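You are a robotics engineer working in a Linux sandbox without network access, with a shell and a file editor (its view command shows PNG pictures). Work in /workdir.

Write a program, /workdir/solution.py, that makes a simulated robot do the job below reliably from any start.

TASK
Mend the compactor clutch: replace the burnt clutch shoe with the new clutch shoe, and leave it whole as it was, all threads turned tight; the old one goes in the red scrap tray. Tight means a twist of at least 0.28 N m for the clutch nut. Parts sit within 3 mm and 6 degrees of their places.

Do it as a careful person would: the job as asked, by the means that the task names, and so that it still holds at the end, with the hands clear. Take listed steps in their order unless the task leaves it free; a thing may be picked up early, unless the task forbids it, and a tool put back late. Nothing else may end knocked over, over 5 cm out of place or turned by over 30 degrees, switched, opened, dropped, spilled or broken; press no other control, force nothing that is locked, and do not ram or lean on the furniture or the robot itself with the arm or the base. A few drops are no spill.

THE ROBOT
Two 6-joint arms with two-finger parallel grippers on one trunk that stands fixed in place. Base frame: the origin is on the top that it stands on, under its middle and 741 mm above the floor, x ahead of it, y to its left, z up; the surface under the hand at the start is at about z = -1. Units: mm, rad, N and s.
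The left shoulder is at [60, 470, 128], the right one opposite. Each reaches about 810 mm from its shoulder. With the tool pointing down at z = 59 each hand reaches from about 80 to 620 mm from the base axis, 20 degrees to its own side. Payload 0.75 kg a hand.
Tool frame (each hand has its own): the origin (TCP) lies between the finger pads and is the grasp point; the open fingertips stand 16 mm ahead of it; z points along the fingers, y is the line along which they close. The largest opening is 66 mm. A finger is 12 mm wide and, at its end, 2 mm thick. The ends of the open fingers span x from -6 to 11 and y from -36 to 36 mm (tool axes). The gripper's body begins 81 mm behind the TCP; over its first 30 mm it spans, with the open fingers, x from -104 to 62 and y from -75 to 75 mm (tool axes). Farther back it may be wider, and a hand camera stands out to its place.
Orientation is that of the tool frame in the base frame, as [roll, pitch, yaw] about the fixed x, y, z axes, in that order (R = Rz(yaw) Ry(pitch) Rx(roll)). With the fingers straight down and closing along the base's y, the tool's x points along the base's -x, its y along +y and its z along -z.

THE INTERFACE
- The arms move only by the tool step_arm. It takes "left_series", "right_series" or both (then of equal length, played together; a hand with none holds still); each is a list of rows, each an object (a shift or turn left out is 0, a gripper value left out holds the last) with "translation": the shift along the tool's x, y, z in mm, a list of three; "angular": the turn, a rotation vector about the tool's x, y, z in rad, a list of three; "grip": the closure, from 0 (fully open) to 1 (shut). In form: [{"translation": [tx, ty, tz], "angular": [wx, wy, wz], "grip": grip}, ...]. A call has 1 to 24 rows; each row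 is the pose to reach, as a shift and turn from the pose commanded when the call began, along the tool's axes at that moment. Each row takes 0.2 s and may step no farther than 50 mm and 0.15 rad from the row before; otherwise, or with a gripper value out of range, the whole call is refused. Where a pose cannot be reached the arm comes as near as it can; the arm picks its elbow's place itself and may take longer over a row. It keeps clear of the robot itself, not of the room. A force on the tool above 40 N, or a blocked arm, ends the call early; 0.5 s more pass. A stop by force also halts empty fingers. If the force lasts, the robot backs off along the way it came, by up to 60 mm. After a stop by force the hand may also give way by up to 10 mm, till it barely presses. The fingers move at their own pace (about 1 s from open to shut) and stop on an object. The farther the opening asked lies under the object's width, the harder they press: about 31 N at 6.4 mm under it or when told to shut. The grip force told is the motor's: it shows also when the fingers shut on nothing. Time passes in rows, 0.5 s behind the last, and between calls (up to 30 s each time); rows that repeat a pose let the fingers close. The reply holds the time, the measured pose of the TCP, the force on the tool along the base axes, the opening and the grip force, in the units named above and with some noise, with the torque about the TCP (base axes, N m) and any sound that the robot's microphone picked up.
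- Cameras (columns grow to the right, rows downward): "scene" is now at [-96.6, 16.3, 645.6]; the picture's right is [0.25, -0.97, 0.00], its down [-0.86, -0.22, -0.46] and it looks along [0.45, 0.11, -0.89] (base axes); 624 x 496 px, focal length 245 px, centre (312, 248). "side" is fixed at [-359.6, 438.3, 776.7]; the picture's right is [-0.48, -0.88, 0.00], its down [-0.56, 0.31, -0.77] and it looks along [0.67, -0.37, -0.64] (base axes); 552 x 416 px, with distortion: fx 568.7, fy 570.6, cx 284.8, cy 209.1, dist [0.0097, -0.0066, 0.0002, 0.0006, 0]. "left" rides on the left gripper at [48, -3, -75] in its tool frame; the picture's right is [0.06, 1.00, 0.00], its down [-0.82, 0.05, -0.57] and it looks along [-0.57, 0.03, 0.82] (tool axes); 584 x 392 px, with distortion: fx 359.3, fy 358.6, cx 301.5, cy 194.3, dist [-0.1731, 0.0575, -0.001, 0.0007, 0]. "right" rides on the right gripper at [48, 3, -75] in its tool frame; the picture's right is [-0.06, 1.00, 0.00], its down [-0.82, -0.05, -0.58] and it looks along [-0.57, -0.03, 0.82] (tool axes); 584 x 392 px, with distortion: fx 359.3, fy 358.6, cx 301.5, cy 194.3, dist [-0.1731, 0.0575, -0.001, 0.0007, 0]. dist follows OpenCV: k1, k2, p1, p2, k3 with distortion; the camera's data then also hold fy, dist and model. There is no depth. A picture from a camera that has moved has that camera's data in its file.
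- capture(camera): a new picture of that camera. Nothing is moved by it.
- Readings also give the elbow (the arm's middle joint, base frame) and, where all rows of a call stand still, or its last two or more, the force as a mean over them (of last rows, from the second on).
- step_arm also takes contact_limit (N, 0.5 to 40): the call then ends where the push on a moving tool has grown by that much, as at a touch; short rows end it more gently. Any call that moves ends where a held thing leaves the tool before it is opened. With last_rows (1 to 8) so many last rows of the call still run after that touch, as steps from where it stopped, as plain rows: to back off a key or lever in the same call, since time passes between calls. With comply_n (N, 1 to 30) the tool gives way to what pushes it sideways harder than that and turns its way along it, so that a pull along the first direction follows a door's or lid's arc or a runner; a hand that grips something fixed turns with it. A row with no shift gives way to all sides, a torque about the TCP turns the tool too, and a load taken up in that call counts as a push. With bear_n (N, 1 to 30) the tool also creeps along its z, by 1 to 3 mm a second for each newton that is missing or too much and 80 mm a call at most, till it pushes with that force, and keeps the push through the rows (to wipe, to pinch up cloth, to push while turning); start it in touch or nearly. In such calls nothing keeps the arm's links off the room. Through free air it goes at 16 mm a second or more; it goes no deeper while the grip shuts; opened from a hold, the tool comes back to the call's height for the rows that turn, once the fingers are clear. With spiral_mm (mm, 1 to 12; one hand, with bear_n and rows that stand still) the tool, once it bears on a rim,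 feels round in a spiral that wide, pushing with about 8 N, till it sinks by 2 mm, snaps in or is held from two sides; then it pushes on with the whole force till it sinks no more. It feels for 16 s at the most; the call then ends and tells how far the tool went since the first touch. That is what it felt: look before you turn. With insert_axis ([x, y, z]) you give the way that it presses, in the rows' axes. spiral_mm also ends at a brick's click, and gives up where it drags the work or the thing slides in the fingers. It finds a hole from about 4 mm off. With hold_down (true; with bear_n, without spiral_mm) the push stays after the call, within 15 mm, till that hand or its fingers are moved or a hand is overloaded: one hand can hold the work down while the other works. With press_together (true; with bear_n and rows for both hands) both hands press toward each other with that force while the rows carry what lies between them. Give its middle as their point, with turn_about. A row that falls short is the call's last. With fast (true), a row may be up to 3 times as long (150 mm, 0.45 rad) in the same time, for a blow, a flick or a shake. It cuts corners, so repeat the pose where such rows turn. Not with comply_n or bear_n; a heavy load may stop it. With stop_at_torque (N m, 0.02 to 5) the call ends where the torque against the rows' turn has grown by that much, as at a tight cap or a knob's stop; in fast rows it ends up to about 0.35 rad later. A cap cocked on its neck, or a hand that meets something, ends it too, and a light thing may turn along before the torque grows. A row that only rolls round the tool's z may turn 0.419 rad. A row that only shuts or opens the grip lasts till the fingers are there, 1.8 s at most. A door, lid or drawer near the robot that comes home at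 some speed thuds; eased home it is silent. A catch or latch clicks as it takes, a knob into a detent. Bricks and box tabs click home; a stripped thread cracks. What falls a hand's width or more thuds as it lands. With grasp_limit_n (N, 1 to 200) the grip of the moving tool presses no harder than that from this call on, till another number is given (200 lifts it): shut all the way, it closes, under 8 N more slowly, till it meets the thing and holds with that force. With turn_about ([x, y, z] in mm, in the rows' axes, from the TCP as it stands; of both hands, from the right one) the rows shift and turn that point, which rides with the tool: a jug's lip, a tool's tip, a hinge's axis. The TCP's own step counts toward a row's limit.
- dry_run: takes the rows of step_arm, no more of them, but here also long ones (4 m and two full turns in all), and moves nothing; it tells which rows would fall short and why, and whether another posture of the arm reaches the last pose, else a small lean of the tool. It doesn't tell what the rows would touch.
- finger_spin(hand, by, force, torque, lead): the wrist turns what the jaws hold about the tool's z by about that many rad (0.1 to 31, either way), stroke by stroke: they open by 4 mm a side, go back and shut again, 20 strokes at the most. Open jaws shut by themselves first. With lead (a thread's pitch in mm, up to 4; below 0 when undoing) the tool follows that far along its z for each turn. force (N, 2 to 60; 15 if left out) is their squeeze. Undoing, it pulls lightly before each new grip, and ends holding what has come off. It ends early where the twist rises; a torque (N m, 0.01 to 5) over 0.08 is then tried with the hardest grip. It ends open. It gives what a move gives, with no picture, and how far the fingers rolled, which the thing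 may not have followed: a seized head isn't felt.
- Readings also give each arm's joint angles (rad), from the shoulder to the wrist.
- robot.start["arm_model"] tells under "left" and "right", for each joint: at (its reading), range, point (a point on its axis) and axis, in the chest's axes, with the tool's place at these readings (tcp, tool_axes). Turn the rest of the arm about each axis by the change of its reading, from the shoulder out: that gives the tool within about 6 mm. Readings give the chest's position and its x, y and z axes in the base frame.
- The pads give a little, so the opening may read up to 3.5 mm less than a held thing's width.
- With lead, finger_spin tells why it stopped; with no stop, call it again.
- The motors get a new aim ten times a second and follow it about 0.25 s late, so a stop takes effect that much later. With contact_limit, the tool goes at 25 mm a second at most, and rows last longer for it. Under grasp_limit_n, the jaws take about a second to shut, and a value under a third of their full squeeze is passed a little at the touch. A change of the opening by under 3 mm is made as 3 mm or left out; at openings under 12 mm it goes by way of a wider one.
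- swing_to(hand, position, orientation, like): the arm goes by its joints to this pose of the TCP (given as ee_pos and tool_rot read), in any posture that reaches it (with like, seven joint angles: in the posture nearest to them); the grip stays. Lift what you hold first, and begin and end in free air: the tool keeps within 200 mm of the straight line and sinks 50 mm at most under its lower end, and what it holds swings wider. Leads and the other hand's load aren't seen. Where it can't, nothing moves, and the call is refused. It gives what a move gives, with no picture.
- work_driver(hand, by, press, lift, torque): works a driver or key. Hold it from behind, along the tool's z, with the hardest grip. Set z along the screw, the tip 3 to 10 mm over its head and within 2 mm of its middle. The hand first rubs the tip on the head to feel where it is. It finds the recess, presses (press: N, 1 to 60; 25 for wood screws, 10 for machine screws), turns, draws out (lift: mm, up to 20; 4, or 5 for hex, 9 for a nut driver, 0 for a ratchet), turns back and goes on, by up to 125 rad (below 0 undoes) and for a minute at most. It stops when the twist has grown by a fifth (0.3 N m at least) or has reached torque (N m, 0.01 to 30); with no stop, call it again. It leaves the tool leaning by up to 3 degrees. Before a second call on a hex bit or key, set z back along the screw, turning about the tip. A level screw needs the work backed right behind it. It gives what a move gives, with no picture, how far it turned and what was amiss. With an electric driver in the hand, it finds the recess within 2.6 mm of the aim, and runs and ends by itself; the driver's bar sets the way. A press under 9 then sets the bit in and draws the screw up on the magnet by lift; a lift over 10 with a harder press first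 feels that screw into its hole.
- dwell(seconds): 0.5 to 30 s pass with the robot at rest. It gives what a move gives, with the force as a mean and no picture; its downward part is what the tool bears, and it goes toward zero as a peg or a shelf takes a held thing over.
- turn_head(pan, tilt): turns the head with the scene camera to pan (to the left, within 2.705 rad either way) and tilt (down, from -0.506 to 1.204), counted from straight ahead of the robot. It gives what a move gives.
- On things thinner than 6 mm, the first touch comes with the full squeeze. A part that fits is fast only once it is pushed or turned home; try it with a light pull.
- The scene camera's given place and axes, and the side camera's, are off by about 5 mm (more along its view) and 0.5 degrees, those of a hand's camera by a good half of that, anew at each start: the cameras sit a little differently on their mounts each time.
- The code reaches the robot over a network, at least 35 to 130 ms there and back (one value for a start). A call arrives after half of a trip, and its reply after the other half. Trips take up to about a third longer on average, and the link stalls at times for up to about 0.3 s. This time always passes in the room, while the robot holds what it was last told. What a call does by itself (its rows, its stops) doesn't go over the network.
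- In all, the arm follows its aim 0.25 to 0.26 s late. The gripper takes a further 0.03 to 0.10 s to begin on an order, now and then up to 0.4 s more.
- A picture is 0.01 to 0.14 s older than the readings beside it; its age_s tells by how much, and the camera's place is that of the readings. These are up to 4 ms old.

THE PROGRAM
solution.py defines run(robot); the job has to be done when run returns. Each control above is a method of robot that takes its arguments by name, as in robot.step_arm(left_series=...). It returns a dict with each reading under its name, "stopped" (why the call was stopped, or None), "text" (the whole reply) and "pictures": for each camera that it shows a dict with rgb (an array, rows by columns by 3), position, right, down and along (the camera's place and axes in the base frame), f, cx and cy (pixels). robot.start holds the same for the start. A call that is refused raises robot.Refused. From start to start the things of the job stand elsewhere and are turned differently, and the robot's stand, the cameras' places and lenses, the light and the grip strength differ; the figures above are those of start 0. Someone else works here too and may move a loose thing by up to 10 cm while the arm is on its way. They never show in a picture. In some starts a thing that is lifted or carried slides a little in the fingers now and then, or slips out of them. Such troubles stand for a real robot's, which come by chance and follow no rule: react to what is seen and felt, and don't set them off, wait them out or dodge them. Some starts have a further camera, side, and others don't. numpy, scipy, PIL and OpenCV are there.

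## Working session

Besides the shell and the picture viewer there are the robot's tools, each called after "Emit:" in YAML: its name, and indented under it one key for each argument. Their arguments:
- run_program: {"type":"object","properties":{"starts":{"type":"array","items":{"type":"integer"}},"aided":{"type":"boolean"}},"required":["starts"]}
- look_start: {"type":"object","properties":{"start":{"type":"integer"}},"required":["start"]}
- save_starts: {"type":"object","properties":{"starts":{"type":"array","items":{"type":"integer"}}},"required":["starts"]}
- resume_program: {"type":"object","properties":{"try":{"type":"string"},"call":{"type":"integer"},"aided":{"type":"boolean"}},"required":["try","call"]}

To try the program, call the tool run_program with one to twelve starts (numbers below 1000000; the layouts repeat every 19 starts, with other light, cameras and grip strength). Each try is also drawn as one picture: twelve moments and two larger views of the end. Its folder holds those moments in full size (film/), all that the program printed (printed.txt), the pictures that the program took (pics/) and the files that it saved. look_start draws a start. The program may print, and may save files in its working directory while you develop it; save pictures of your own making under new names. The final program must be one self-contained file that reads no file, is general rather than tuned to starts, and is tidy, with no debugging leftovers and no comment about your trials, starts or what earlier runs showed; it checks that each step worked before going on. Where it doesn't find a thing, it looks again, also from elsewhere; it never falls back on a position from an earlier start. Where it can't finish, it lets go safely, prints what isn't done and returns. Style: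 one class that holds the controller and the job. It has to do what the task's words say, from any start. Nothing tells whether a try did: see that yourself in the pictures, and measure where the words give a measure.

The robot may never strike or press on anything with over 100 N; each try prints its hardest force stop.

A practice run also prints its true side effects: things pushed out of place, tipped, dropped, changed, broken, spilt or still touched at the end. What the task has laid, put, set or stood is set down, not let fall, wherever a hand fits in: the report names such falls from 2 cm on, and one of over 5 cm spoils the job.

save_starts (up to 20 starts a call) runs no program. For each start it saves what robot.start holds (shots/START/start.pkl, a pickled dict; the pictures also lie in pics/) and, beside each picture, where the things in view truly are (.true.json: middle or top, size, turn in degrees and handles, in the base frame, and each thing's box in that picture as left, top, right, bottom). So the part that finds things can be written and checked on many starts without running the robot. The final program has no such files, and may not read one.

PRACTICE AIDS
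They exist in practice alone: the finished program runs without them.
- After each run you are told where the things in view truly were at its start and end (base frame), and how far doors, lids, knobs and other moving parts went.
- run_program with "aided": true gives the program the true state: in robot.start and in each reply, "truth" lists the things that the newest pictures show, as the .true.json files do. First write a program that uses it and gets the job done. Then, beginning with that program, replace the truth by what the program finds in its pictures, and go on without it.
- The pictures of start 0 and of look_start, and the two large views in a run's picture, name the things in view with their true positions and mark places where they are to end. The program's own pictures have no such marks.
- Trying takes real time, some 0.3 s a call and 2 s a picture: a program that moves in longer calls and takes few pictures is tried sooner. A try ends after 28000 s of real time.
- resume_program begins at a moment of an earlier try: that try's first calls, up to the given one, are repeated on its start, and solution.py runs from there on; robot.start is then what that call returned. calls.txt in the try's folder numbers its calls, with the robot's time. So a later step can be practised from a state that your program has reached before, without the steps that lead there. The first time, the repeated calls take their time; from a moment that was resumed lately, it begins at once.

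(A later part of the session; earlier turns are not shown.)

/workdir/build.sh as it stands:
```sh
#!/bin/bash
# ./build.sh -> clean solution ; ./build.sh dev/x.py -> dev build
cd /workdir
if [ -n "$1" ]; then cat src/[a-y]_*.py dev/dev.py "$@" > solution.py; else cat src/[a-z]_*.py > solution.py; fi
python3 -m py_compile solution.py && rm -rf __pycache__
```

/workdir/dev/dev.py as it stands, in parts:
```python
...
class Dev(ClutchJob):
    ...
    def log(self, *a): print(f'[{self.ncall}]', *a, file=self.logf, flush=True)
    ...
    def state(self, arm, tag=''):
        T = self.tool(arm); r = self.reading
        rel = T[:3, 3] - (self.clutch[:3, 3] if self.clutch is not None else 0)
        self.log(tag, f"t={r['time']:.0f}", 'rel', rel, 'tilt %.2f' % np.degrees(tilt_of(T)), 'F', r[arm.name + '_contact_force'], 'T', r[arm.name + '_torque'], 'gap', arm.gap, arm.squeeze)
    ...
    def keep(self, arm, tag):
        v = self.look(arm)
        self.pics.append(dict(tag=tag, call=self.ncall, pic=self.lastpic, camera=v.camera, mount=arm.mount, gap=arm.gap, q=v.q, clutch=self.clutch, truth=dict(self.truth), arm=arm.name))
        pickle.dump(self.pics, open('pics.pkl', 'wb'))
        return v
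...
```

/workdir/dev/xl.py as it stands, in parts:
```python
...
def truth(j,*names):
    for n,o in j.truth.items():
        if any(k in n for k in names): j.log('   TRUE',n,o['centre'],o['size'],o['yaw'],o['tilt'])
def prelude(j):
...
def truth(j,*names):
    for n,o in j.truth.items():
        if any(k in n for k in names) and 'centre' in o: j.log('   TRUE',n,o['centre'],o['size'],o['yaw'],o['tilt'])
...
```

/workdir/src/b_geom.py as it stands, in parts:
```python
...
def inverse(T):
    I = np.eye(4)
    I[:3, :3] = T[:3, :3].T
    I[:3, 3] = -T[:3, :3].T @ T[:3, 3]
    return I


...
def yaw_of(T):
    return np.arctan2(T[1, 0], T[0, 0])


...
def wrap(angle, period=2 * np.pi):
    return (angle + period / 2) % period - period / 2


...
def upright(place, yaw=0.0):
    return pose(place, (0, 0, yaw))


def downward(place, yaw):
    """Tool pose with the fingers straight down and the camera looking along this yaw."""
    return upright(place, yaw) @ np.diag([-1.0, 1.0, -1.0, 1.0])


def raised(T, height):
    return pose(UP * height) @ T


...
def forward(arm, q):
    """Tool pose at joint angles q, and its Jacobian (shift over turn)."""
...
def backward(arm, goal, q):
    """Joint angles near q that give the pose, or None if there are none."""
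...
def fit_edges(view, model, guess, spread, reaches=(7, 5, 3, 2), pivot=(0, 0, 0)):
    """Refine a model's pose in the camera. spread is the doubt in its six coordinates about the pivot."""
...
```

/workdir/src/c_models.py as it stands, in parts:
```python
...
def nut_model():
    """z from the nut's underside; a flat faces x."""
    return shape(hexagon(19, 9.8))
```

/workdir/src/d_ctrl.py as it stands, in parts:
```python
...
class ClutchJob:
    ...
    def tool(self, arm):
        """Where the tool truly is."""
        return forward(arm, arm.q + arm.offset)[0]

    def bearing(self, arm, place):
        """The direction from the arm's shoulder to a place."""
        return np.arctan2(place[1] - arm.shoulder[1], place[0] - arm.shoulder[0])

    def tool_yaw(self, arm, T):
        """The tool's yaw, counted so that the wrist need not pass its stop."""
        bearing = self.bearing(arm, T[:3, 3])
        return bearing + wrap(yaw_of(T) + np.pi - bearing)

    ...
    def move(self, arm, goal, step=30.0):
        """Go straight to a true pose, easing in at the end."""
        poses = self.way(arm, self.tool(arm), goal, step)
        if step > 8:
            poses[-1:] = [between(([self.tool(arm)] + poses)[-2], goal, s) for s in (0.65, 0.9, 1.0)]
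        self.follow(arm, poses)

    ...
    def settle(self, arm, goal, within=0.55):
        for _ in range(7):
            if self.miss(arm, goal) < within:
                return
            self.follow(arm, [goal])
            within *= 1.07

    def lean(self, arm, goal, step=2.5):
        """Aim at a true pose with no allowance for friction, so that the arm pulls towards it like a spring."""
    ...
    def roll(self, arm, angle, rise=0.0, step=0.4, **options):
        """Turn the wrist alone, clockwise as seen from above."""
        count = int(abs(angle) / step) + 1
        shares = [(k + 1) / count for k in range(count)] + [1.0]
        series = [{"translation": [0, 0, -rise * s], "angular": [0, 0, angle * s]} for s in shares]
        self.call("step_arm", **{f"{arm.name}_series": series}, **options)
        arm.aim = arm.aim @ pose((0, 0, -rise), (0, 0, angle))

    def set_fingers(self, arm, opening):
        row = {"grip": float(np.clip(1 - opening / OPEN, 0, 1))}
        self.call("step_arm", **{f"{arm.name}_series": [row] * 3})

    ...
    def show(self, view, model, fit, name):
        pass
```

```bash
cd /workdir && cat dev/xl.py dev/x3.py dev/x5.py
```

```text
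PAD=3.0
def gp(place,tip,yaw): return downward(np.array([place[0],place[1],0])+heading(yaw)*PAD+UP*(tip+16),yaw)
def go(j,a,g,over):
    T=j.tool(a)
    if T[2,3]<over-3: j.move(a,raised(T,over-T[2,3]),10)
    j.move(a,raised(g,max(over,g[2,3])-g[2,3]))
def take(j,a,place,tip,yaw,opening,lift,tag):
    g=gp(place,tip,yaw); go(j,a,g,j.clutch[2,3]+165); j.set_fingers(a,opening)
    j.move(a,raised(g,18),10); j.settle(a,raised(g,18)); j.move(a,g,3); j.settle(a,g,.8); j.state(a,tag+' at'); j.keep(a,tag+'_at')
    j.set_fingers(a,0); j.state(a,'shut'); j.keep(a,tag+'_shut'); T=j.tool(a)
    j.move(a,raised(T,lift),3); j.state(a,'lifted'); j.keep(a,tag+'_held')
def put(j,a,place,tip,yaw,opening,over,tag):
    g=gp(place,tip,yaw); go(j,a,g,over); j.keep(a,tag+'_over')
    j.move(a,raised(g,10),10); j.settle(a,raised(g,10),1.0); j.move(a,g,3); j.lean(a,raised(g,-3)); j.state(a,tag+' down')
    j.set_fingers(a,opening); j.state(a,'open'); j.move(a,raised(g,25),5); j.keep(a,tag+'_put')
def views(j,a,place,z,tag,spec=((0,60,70),(-1.2,70,60),(1.2,70,60))):
    br=j.bearing(a,place); j.set_fingers(a,66)
    for dy,back,up in spec:
        g=downward(np.array([place[0],place[1],z+up])-heading(br+dy)*back,br+dy)
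        j.move(a,g); j.keep(a,tag)
def truth(j,*names):
    for n,o in j.truth.items():
        if any(k in n for k in names): j.log('   TRUE',n,o['centre'],o['size'],o['yaw'],o['tilt'])
def prelude(j):
    O=np.array(j.truth['clutch drum']['centre'])-[0,0,79]
    j.clutch=j.clutch_guess=upright(O+[4,-5,2],np.radians(j.truth['clutch drum']['yaw']+2))
    a=j.arms[int(O[1]<0)]; b=j.arms[int(O[1]>=0)]
    j.move(b,downward([300,b.shoulder[1]*.9,300],0))
    br=j.bearing(a,O); model=stack_model()
    for k,(dy,back,z) in enumerate([(0,110,220),(0,80,160),(-1.2,85,160),(1.2,85,160),(.6,40,165),(-.6,40,165)]):
        C=j.clutch[:3,3]
        j.move(a,downward(C-heading(br+dy)*back+UP*z,br+dy))
        ok=j.sight_clutch(a,model,45 if k==0 else 12 if k<3 else 5)
        r=j.calibrate(); j.log('cal',ok,j.clutch[:3,3]-O,np.degrees(a.offset),a.mount[:3,3],'cost %.1f'%r.cost)
    return a,b
def unscrew(j,a):
    C=j.clutch[:3,3]; br=j.bearing(a,C)
    g=downward(C+[0,0,160],br); j.move(a,g)
    v=j.keep(a,'above'); m=nut_model(); fits=[]
    for yaw in np.radians(np.arange(0,60,7.5)):
        for z in (117.2,119.5):
            fits.append(fit_edges(v,m,inverse(v.camera)@upright(C+[0,0,z],yaw),[.5,.5,1.5,.005,.005,.1],(5,3,2)))
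    f=max(fits,key=lambda f:f.count); j.show(v,m,f,'nut')
    N=v.camera@f.seen; z=N[2,3]-C[2]-.5
    yaw=br-2.4+wrap(yaw_of(N)+np.pi/2-(br-2.4),np.pi/3)
    j.set_fingers(a,34); j.move(a,downward(C+[0,0,150],yaw)); j.move(a,downward(C+[0,0,z+17.3],yaw),3)
    for k in range(9):
        g=downward(C+[0,0,z+17.3-min(1,.5*k)],yaw); j.settle(a,g,.8)
        j.set_fingers(a,0)
        T=j.tool(a); j.lean(a,raised(T,6))
        ang=yaw-(br+2.618); rise=-ang/2/np.pi*1.75
        j.roll(a,ang,rise); z+=rise; j.state(a,'rolled')
        if j.tool(a)[2,3]-T[2,3]>rise+2: break
        j.lean(a,j.tool(a))
        j.set_fingers(a,32)
        j.roll(a,5*np.pi/3); yaw=br+2.618-5*np.pi/3
    T=j.tool(a); j.move(a,raised(T,20),4); j.state(a,'lifted'); j.keep(a,'nut_held')
def truth(j,*names):
    for n,o in j.truth.items():
        if any(k in n for k in names) and 'centre' in o: j.log('   TRUE',n,o['centre'],o['size'],o['yaw'],o['tilt'])
def tput(j,*a):
    try: put(j,*a)
    except Trouble as e: j.log('LOST',e)
def shoe_grip(j,a,G,out,tilt,lean=0):
    br=j.bearing(a,G); yaw=br+wrap(out+np.pi/2-br,np.pi)
    return pose(G,heading(out+np.pi/2)*tilt)@downward((0,0,0),yaw)@pose(turn=(0,lean,0))@pose((-PAD,0,-16))
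def run(robot):
    j=Dev(robot); a,b=prelude(j)
    C=j.clutch[:3,3]; br=j.bearing(a,C); z0=C[2]
    unscrew(j,a)
    P=np.array([170,-120,z0]); tput(j,a,P,z0+1,j.bearing(a,P),34,z0+160,'nut')
    take(j,a,C,z0+110.5,br,54,30,'washer')
    P=np.array([180,-200,z0]); tput(j,a,P,z0+1.5,j.bearing(a,P),54,z0+160,'washer')
    take(j,a,C,z0+99,br,66,55,'sheave'); truth(j,'sheave','drum')
    P=np.array([270,-300,z0]); tput(j,a,P,z0+13,j.bearing(a,P),66,z0+170,'sheave')
    take(j,a,C,z0+90,br,44,100,'drum'); truth(j,'drum','cover')
    P=np.array([385,-380,z0]); tput(j,a,P,z0+41,j.bearing(a,P),44,z0+200,'drum')
    take(j,a,C,z0+72,br,48,80,'cover'); truth(j,'cover')
    P=np.array([270,-420,z0]); tput(j,a,P,z0+5,j.bearing(a,P),48,z0+170,'cover'); views(j,a,P,z0+10,'cover_table'); truth(j,'cover')
    go(j,a,gp(C,z0+150,br),z0+170); views(j,a,C,z0+100,'shoes',((0,60,60),(-1.2,70,60),(1.2,70,60),(0,20,55),(-2.2,60,55),(2.2,60,55)))
    truth(j,'shoe'); j.mark('shoes')
    out=np.radians(j.truth['burnt clutch shoe']['yaw'])
    g=shoe_grip(j,a,C+heading(out)*38.3+UP*58,out,np.radians(14))
    j.set_fingers(a,30); j.move(a,raised(g,90)); j.move(a,raised(g,20),10); j.settle(a,raised(g,20)); j.keep(a,'burnt_over')
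    for z in (15,10,5,0):
        j.move(a,raised(g,z),3); j.state(a,'down'); j.log(j.tool(a)[:3,3]-raised(g,z)[:3,3])
    j.keep(a,'burnt_at'); j.set_fingers(a,0); j.state(a,'shut'); j.keep(a,'burnt_shut'); truth(j,'burnt')
    for z in (5,10,15,20,25,30):
        j.move(a,raised(g,z),3); j.state(a,'up'); j.keep(a,'burnt_up'); truth(j,'burnt')
    j.move(a,raised(g,90),10); j.keep(a,'burnt_held')
    P=np.array([300,-200,z0]); g=shoe_grip(j,a,P+UP*12,out,np.radians(14))
    j.move(a,raised(g,130)); j.move(a,raised(g,10),10); j.move(a,g,3); j.lean(a,raised(g,-2)); j.set_fingers(a,36); j.move(a,raised(g,40),10)
    views(j,a,P,z0+10,'burnt_table'); truth(j,'burnt')
    go(j,a,gp(C,z0+150,br),z0+170); views(j,a,C,z0+100,'pins',((0,60,60),(-1.2,70,60),(1.2,70,60),(0,20,55)))
    views(j,a,C,z0+60,'pins',((0,110,60),(-1.0,110,40)))
    go(j,a,gp([252,15],z0+150,br),z0+170); views(j,a,[252,15],z0+10,'new_table',((0,50,60),(-1.2,50,50),(1.2,50,50),(2.3,50,50)))
def run(robot):
    j=Dev(robot); a,b=prelude(j); C=j.clutch[:3,3]; br=j.bearing(a,C); z0=C[2]; rec=[]
    P=np.array(j.truth['scrap tray']['centre'])
    go(j,a,gp(P,z0+150,0),z0+200); views(j,a,P,z0+30,'tray',((0,130,150),(-1.2,110,130),(1.2,110,130),(0,60,120),(-2.2,110,130)))
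    def note():
        T,J=forward(a,a.q); w=np.r_[a.force,np.array(j.reading[a.name+'_torque'])*1000]
        rec.append(np.r_[a.q-backward(a,a.aim,a.q),J.T@w/1000])
    go(j,a,gp(C,z0+150,br),z0+200); j.set_fingers(a,34)
    g=downward(C+[0,0,135.5],br+np.radians(j.truth['clutch nut']['yaw']+90)-br+0); y=br+wrap(np.radians(j.truth['clutch nut']['yaw']+90)-br,np.pi/3)
    g=downward(C+[0,0,136],y); j.move(a,raised(g,15)); j.move(a,g,3); j.settle(a,g); j.set_fingers(a,0); base=a.aim.copy(); rng=np.random.default_rng(0)
    for k in range(16):
        d=rng.uniform(-1,1,6)*[7,7,7,.03,.03,0]; j.send(a,[base@pose(d[:3],d[3:])]*2); note()
    j.send(a,[base]); 
    for k in range(40):
        j.roll(a,.15 if k<0 else .3,step=.1); j.state(a,'roll'); e=(backward(a,a.aim,a.q)-a.q)[5]; j.log(e)
        if e>.05 or a.q[5]+a.zero[5]>2.7: break
    for k in range(8):
        j.roll(a,.02); j.state(a,'roll'); note(); j.log(a.q[5],rec[-1][5],rec[-1][11])
    j.roll(a,-.1); j.set_fingers(a,40); j.move(a,raised(g,60))
    rec=np.array(rec); np.save('rec.npy',rec)
    for k in range(6): j.log(k,np.polyfit(rec[:,k],rec[:,6+k],1),np.corrcoef(rec[:,k],rec[:,6+k])[0,1])
    r=j.call('step_arm',**{a.name+'_series':[{'translation':[-40*(k+1),0,0]} for k in range(8)]}); j.log(r['stopped'])
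```

```bash
cd /workdir && head -40 runs/019_start14/log.txt | cut -c1-260; sed -n 1,60p runs/019_start14/calls.txt | cut -c1-200; cat runs/019_start14/printed.txt | tail -20
```

```text
[3]   see clutch sup 0.93 n 293 in clutch [-17.85 -11.94  -3.49] [-3.25  1.49 -2.15]
[3] cal True [6.32 0.77 3.15] [ 1.    0.   -0.18 -2.89 -1.92  0.09] [ 43.75  -4.14 -75.19] cost 1.4
[5]   see clutch sup 0.92 n 271 in clutch [ 0.55 -0.15 -0.28] [ 0.1  -0.08 -0.04]
[5] cal True [6.08 0.65 0.69] [ 0.89  0.08  0.16 -2.82 -2.3  -0.25] [ 43.75  -4.15 -75.2 ] cost 2.1
[7]   see clutch sup 0.97 n 288 in clutch [-1.25 -0.16 -0.64] [-0.05 -0.13  0.07]
[7] cal True [5.57 1.76 1.52] [ 0.98 -0.14  0.21 -2.79 -2.14  0.42] [ 43.69  -4.12 -75.29] cost 4.3
[10]   see clutch sup 0.98 n 295 in clutch [ 0.62 -0.39  0.56] [-0.07 -0.08 -0.04]
[10] cal True [5.66 1.43 0.74] [ 0.97 -0.04  0.27 -2.76 -2.26  0.45] [ 43.71  -4.17 -75.23] cost 6.1
[12]   see clutch sup 0.95 n 272 in clutch [-0.24  0.25  0.02] [-0.09  0.05  0.02]
[12] cal True [5.77 1.37 1.1 ] [ 0.99 -0.04  0.21 -2.78 -2.2   0.51] [ 43.74  -4.17 -75.23] cost 7.0
[14]   see clutch sup 0.97 n 273 in clutch [ 0.17 -0.02 -0.1 ] [ 0.06 -0.1   0.05]
[14] cal True [5.74 1.4  0.96] [ 0.99 -0.02  0.21 -2.78 -2.2   0.52] [ 43.74  -4.14 -75.24] cost 7.4
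[55] roll t=98 rel [ -2.65   3.11 137.23] tilt 0.37 F [-2.9, 5.2, 1.2] T [-0.05, -0.04, 0.31] gap 18.9 28.6
[55] -0.020234048978693714
[56] roll t=100 rel [ -2.04   7.71 136.89] tilt 1.43 F [-5.3, 12.7, 5.4] T [0.07, 0.0, 0.06] gap 14.1 28.2
[56] -0.014639867684944519
[57]   !! step_arm stopped in row 4 (left hand): the held thing left the tool; the commanded pose is now the measured one stopped in row 4 (left hand): the held thing left the tool; the commanded pose is now the measured one
[57] roll t=102 rel [  3.09  13.66 136.8 ] tilt 2.26 F [0.3, 0.8, 4.4] T [0.01, -0.02, 0.01] gap 0.0 21.8
[57] -0.29994239924107524
[58] roll t=104 rel [  3.59  13.74 136.83] tilt 2.28 F [0.7, -0.6, 1.2] T [0.04, 0.03, 0.02] gap 0.0 22.0
[58] -0.3090048668153995
[59] roll t=105 rel [  4.29  13.43 137.06] tilt 2.28 F [1.1, 0.0, 0.5] T [0.02, 0.02, 0.05] gap 0.0 22.0
[59] -0.30842206111866766
[60] roll t=106 rel [  5.09  13.65 137.15] tilt 2.23 F [1.5, 0.0, 0.6] T [0.0, 0.03, 0.06] gap 0.0 22.5
[60] -0.30787609913014524
[61] roll t=108 rel [  5.09  13.45 137.15] tilt 2.12 F [0.8, 0.2, 1.1] T [0.03, 0.03, 0.05] gap 0.0 22.1
[61] -0.3066581498164975
[62] roll t=109 rel [  4.3   13.87 137.01] tilt 2.30 F [-0.3, 1.9, 0.7] T [0.0, 0.02, 0.02] gap 0.0 22.4
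[62] -0.3067613561354352
[63] roll t=111 rel [  4.29  13.67 137.01] tilt 2.23 F [0.8, 0.0, 0.4] T [0.02, -0.01, 0.04] gap 0.0 21.8
[63] -0.31197483256685965
[64] roll t=112 rel [  4.39  13.47 137.02] tilt 2.15 F [-0.3, 0.1, 0.0] T [0.01, 0.0, 0.03] gap 0.0 21.6
[64] -0.3120198912257286
[65] roll t=114 rel [  4.6   13.97 137.01] tilt 2.33 F [1.3, 1.1, 0.8] T [0.01, 0.02, 0.05] gap 0.0 21.5
[65] -0.3037999752221836
[66]   !! step_arm None left hand out of reach, approached as far as the arm can: row 2 (row 2: joint 6 at its end (1 is at the shoulder); short by 2.0 mm and 0.122 rad)
[66] roll t=115 rel [  5.2   14.13 137.17] tilt 2.39 F [0.7, -0.2, -1.0] T [0.02, 0.0, 0.03] gap 0.0 22.4
[66] -0.5445908371960191
[67]   !! step_arm None left hand out of reach, approached as far as the arm can: row 1 (row 1: joint 6 at its end (1 is at the shoulder); short by 2.0 mm and 0.087 rad)
[67] roll t=116 rel [  4.81  14.51 137.18] tilt 2.61 F [0.5, 1.4, -1.1] T [-0.06, -0.05, 0.04] gap 0.0 21.7
1 1.6 s step_arm
2 5.3 s step_arm
3 5.4 s capture
4 7.8 s step_arm
5 7.9 s capture
6 12.0 s step_arm
7 12.2 s capture
8 17.8 s step_arm
9 19.6 s step_arm
10 19.7 s capture
11 22.6 s step_arm
12 22.8 s capture
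13 26.9 s step_arm
14 27.1 s capture
15 29.5 s step_arm
16 34.2 s step_arm
17 35.5 s step_arm
18 37.7 s step_arm
19 37.8 s capture
20 41.7 s step_arm
21 41.8 s capture
22 47.1 s step_arm
23 49.0 s step_arm
24 49.1 s capture
25 53.0 s step_arm
26 53.2 s capture
27 58.5 s step_arm
28 59.9 s step_arm
29 60.0 s capture
30 62.3 s step_arm
31 66.6 s step_arm
32 68.2 s step_arm
33 70.3 s step_arm
34 72.2 s step_arm
35 73.2 s step_arm
36 74.2 s step_arm
37 75.7 s step_arm
38 77.0 s step_arm
39 78.2 s step_arm
40 79.5 s step_arm
41 80.7 s step_arm
42 82.0 s step_arm
43 83.2 s step_arm
44 84.5 s step_arm
45 85.7 s step_arm
46 87.0 s step_arm
47 88.2 s step_arm
48 89.7 s step_arm
49 91.0 s step_arm
50 92.2 s step_arm
51 93.4 s step_arm
52 94.7 s step_arm
53 96.0 s step_arm
54 97.0 s step_arm
55 98.4 s step_arm
56 99.9 s step_arm
57 101.9 s step_arm
58 103.5 s step_arm
59 104.9 s step_arm
60 106.3 s step_arm
Traceback (most recent call last):
  File "solution.py", line 769, in run
    j.roll(a,-.1); j.set_fingers(a,40); j.move(a,raised(g,60))
                                        ~~~~~~^^^^^^^^^^^^^^^^
  File "solution.py", line 514, in move
    self.follow(arm, poses)
    ~~~~~~~~~~~^^^^^^^^^^^^
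  File "solution.py", line 468, in follow
    self.send(arm, [forward(arm, aim)[0] for aim in aims[first:first + 22]])
    ~~~~~~~~~^^^^^^^^^^^^^^^^^^^^^^^^^^^^^^^^^^^^^^^^^^^^^^^^^^^^^^^^^^^^^^^
  File "solution.py", line 488, in send
    raise Trouble(f"the {arm.name} arm stopped: {reply['stopped'] or 'it fell short'}")
<run_path>.Trouble: the left arm stopped: it fell short
```

View /workdir/runs/019_start14/film.png

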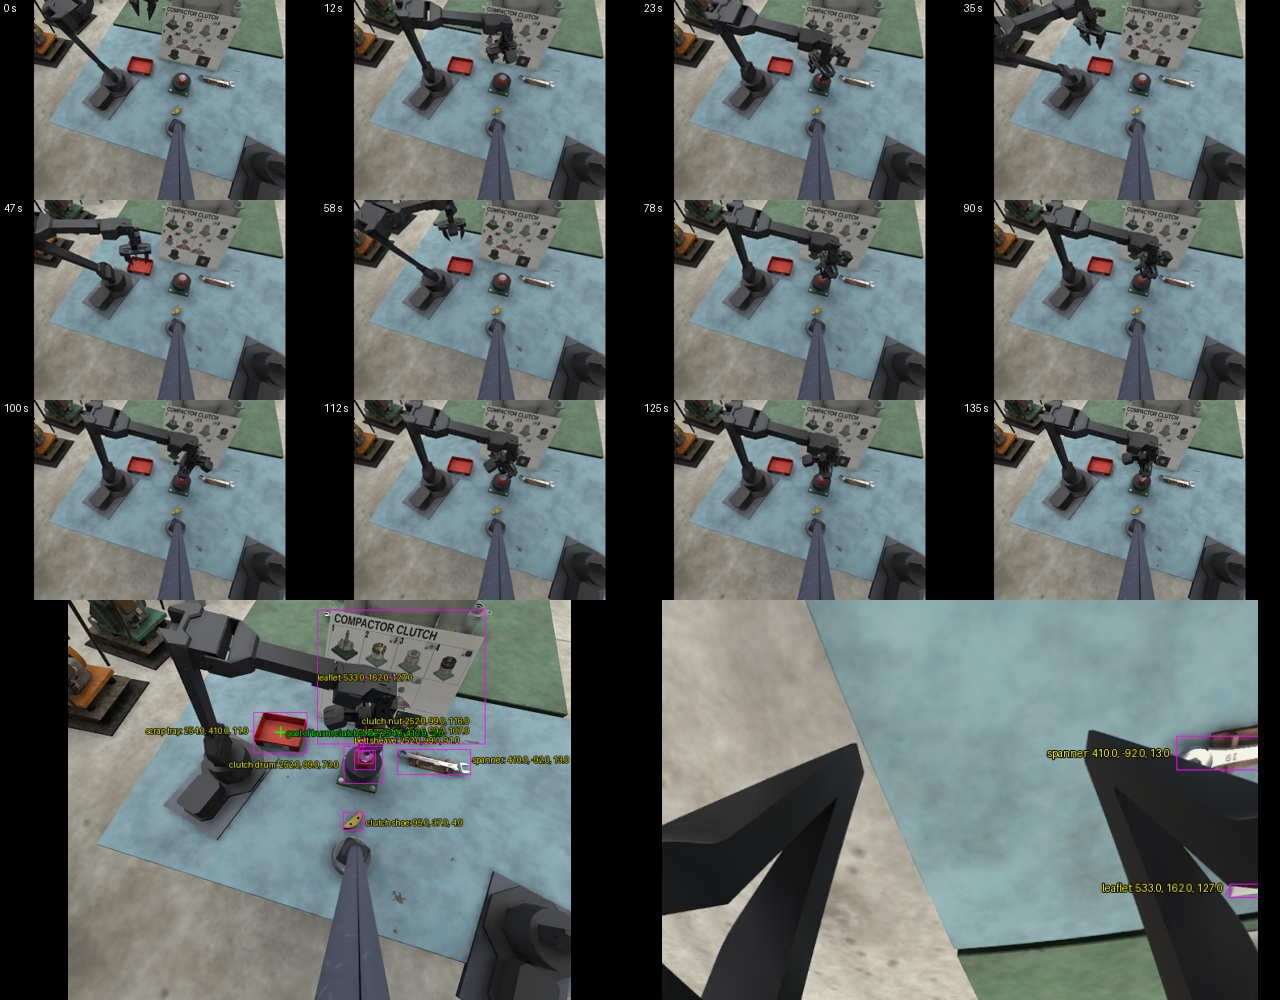

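```bash
cd /workdir
cat > dev/x6.py <<'E'
def run(robot):
    j=Dev(robot); a,b=prelude(j); C=j.clutch[:3,3]; br=j.bearing(a,C); z0=C[2]
    g=downward(C+[0,0,160],br); j.move(a,g)
    v=j.keep(a,'above'); m=nut_model(); fits=[]
    for yaw in np.radians(np.arange(0,60,7.5)):
        for z in (117.2,119.5):
            fits.append(fit_edges(v,m,inverse(v.camera)@upright(C+[0,0,z],yaw),[.5,.5,1.5,.005,.005,.1],(5,3,2)))
    f=max(fits,key=lambda f:f.count); j.show(v,m,f,'nut')
    N=v.camera@f.seen; z=N[2,3]-C[2]-.5; truth(j,'nut')
    yaw=br+2.0+wrap(yaw_of(N)+np.pi/2-(br+2.0),np.pi/3)
    j.set_fingers(a,34); j.move(a,downward(C+[0,0,150],yaw)); j.move(a,downward(C+[0,0,z+17.3],yaw),3)
    def lagroll(): return (backward(a,a.aim,a.q)-a.q)[5]
    for k in range(6):
        g=downward(C+[0,0,z+17.3],yaw); j.settle(a,g,.8)
        j.set_fingers(a,0); j.state(a,'shut'); q0=a.q[5]
        j.lean(a,j.tool(a))
        j.roll(a,4*np.pi/3,-1.75*2/3,step=.2,stop_at_torque=0.1); j.state(a,'rolled'); j.log('turned',a.q[5]-q0,j.reading['stopped'],lagroll())
        z-=(a.q[5]-q0)/2/np.pi*1.75
        if j.reading['stopped']: break
        j.set_fingers(a,32); j.roll(a,-4*np.pi/3)
    a.aim=forward(a,a.q)[0]
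    j.keep(a,'seated'); truth(j,'nut')
    # regrip, centred
    yaw=j.tool_yaw(a,j.tool(a)); j.set_fingers(a,32); j.keep(a,'open'); truth(j,'nut')
    yaw=br+wrap(np.radians(j.truth['clutch nut']['yaw']+90)-br,np.pi/3)
    g=downward(C+[0,0,117.2+17.3],yaw); j.move(a,g,10); j.settle(a,g,.5); j.set_fingers(a,0); j.lean(a,j.tool(a)); j.state(a,'shut'); q0=a.q[5]
    for k in range(24):
        j.roll(a,.03); j.keep(a,'t'); j.state(a,'roll'); j.log('   q5 %.3f lag %.3f'%(a.q[5]-q0,lagroll()), j.truth['clutch nut']['yaw'])
        if abs(j.reading[a.name+'_torque'][2])>.6 or a.gap<17: break
    for k in range(16):
        j.roll(a,-.03); j.keep(a,'t'); j.state(a,'back'); j.log('   q5 %.3f lag %.3f'%(a.q[5]-q0,lagroll()), j.truth['clutch nut']['yaw'])
    j.set_fingers(a,40); j.move(a,raised(j.tool(a),60))
E
./build.sh dev/xl.py dev/x6.py
```

```text
(no output)
```

Emit:
run_program:
  starts: [0]
  aided: true

```text
start 0: the program ran to its end; ended at 108 s after 115 calls; force stops 0; side effects: none; picture: runs/020_start0/film.png
truly, at the start (base frame, mm): clutch shoe middle [263.0, -234.0, 9.0], turned 38.0 degrees; clutch drum middle [315.0, 45.0, 78.0], turned -76.0 degrees; belt sheave middle [315.0, 45.0, 96.0], turned -76.0 degrees; cup washer middle [315.0, 45.0, 112.0], turned -76.0 degrees; clutch nut middle [315.0, 45.0, 122.0], turned 52.0 degrees; red scrap tray top [319.0, 356.0, 3.0], turned -72.0 degrees; scrap tray middle [319.0, 356.0, 17.0], turned -72.0 degrees; spanner middle [473.0, -147.0, 18.0], turned -75.0 degrees; leaflet middle [620.0, 23.0, 132.0], turned -70.0 degrees
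truly, at the end (base frame, mm): clutch shoe middle [263.0, -234.0, 9.0], turned 38.0 degrees; clutch drum middle [315.0, 45.0, 78.0], turned -78.0 degrees; belt sheave middle [315.0, 45.0, 96.0], turned -78.0 degrees; cup washer middle [315.0, 45.0, 112.0], turned -80.0 degrees; clutch nut middle [315.0, 45.0, 121.0], turned -89.0 degrees; red scrap tray top [319.0, 356.0, 3.0], turned -72.0 degrees; spanner middle [473.0, -147.0, 18.0], turned -75.0 degrees; leaflet middle [620.0, 23.0, 132.0], turned -70.0 degrees; scrap tray middle [319.0, 356.0, 17.0], turned -72.0 degrees
```

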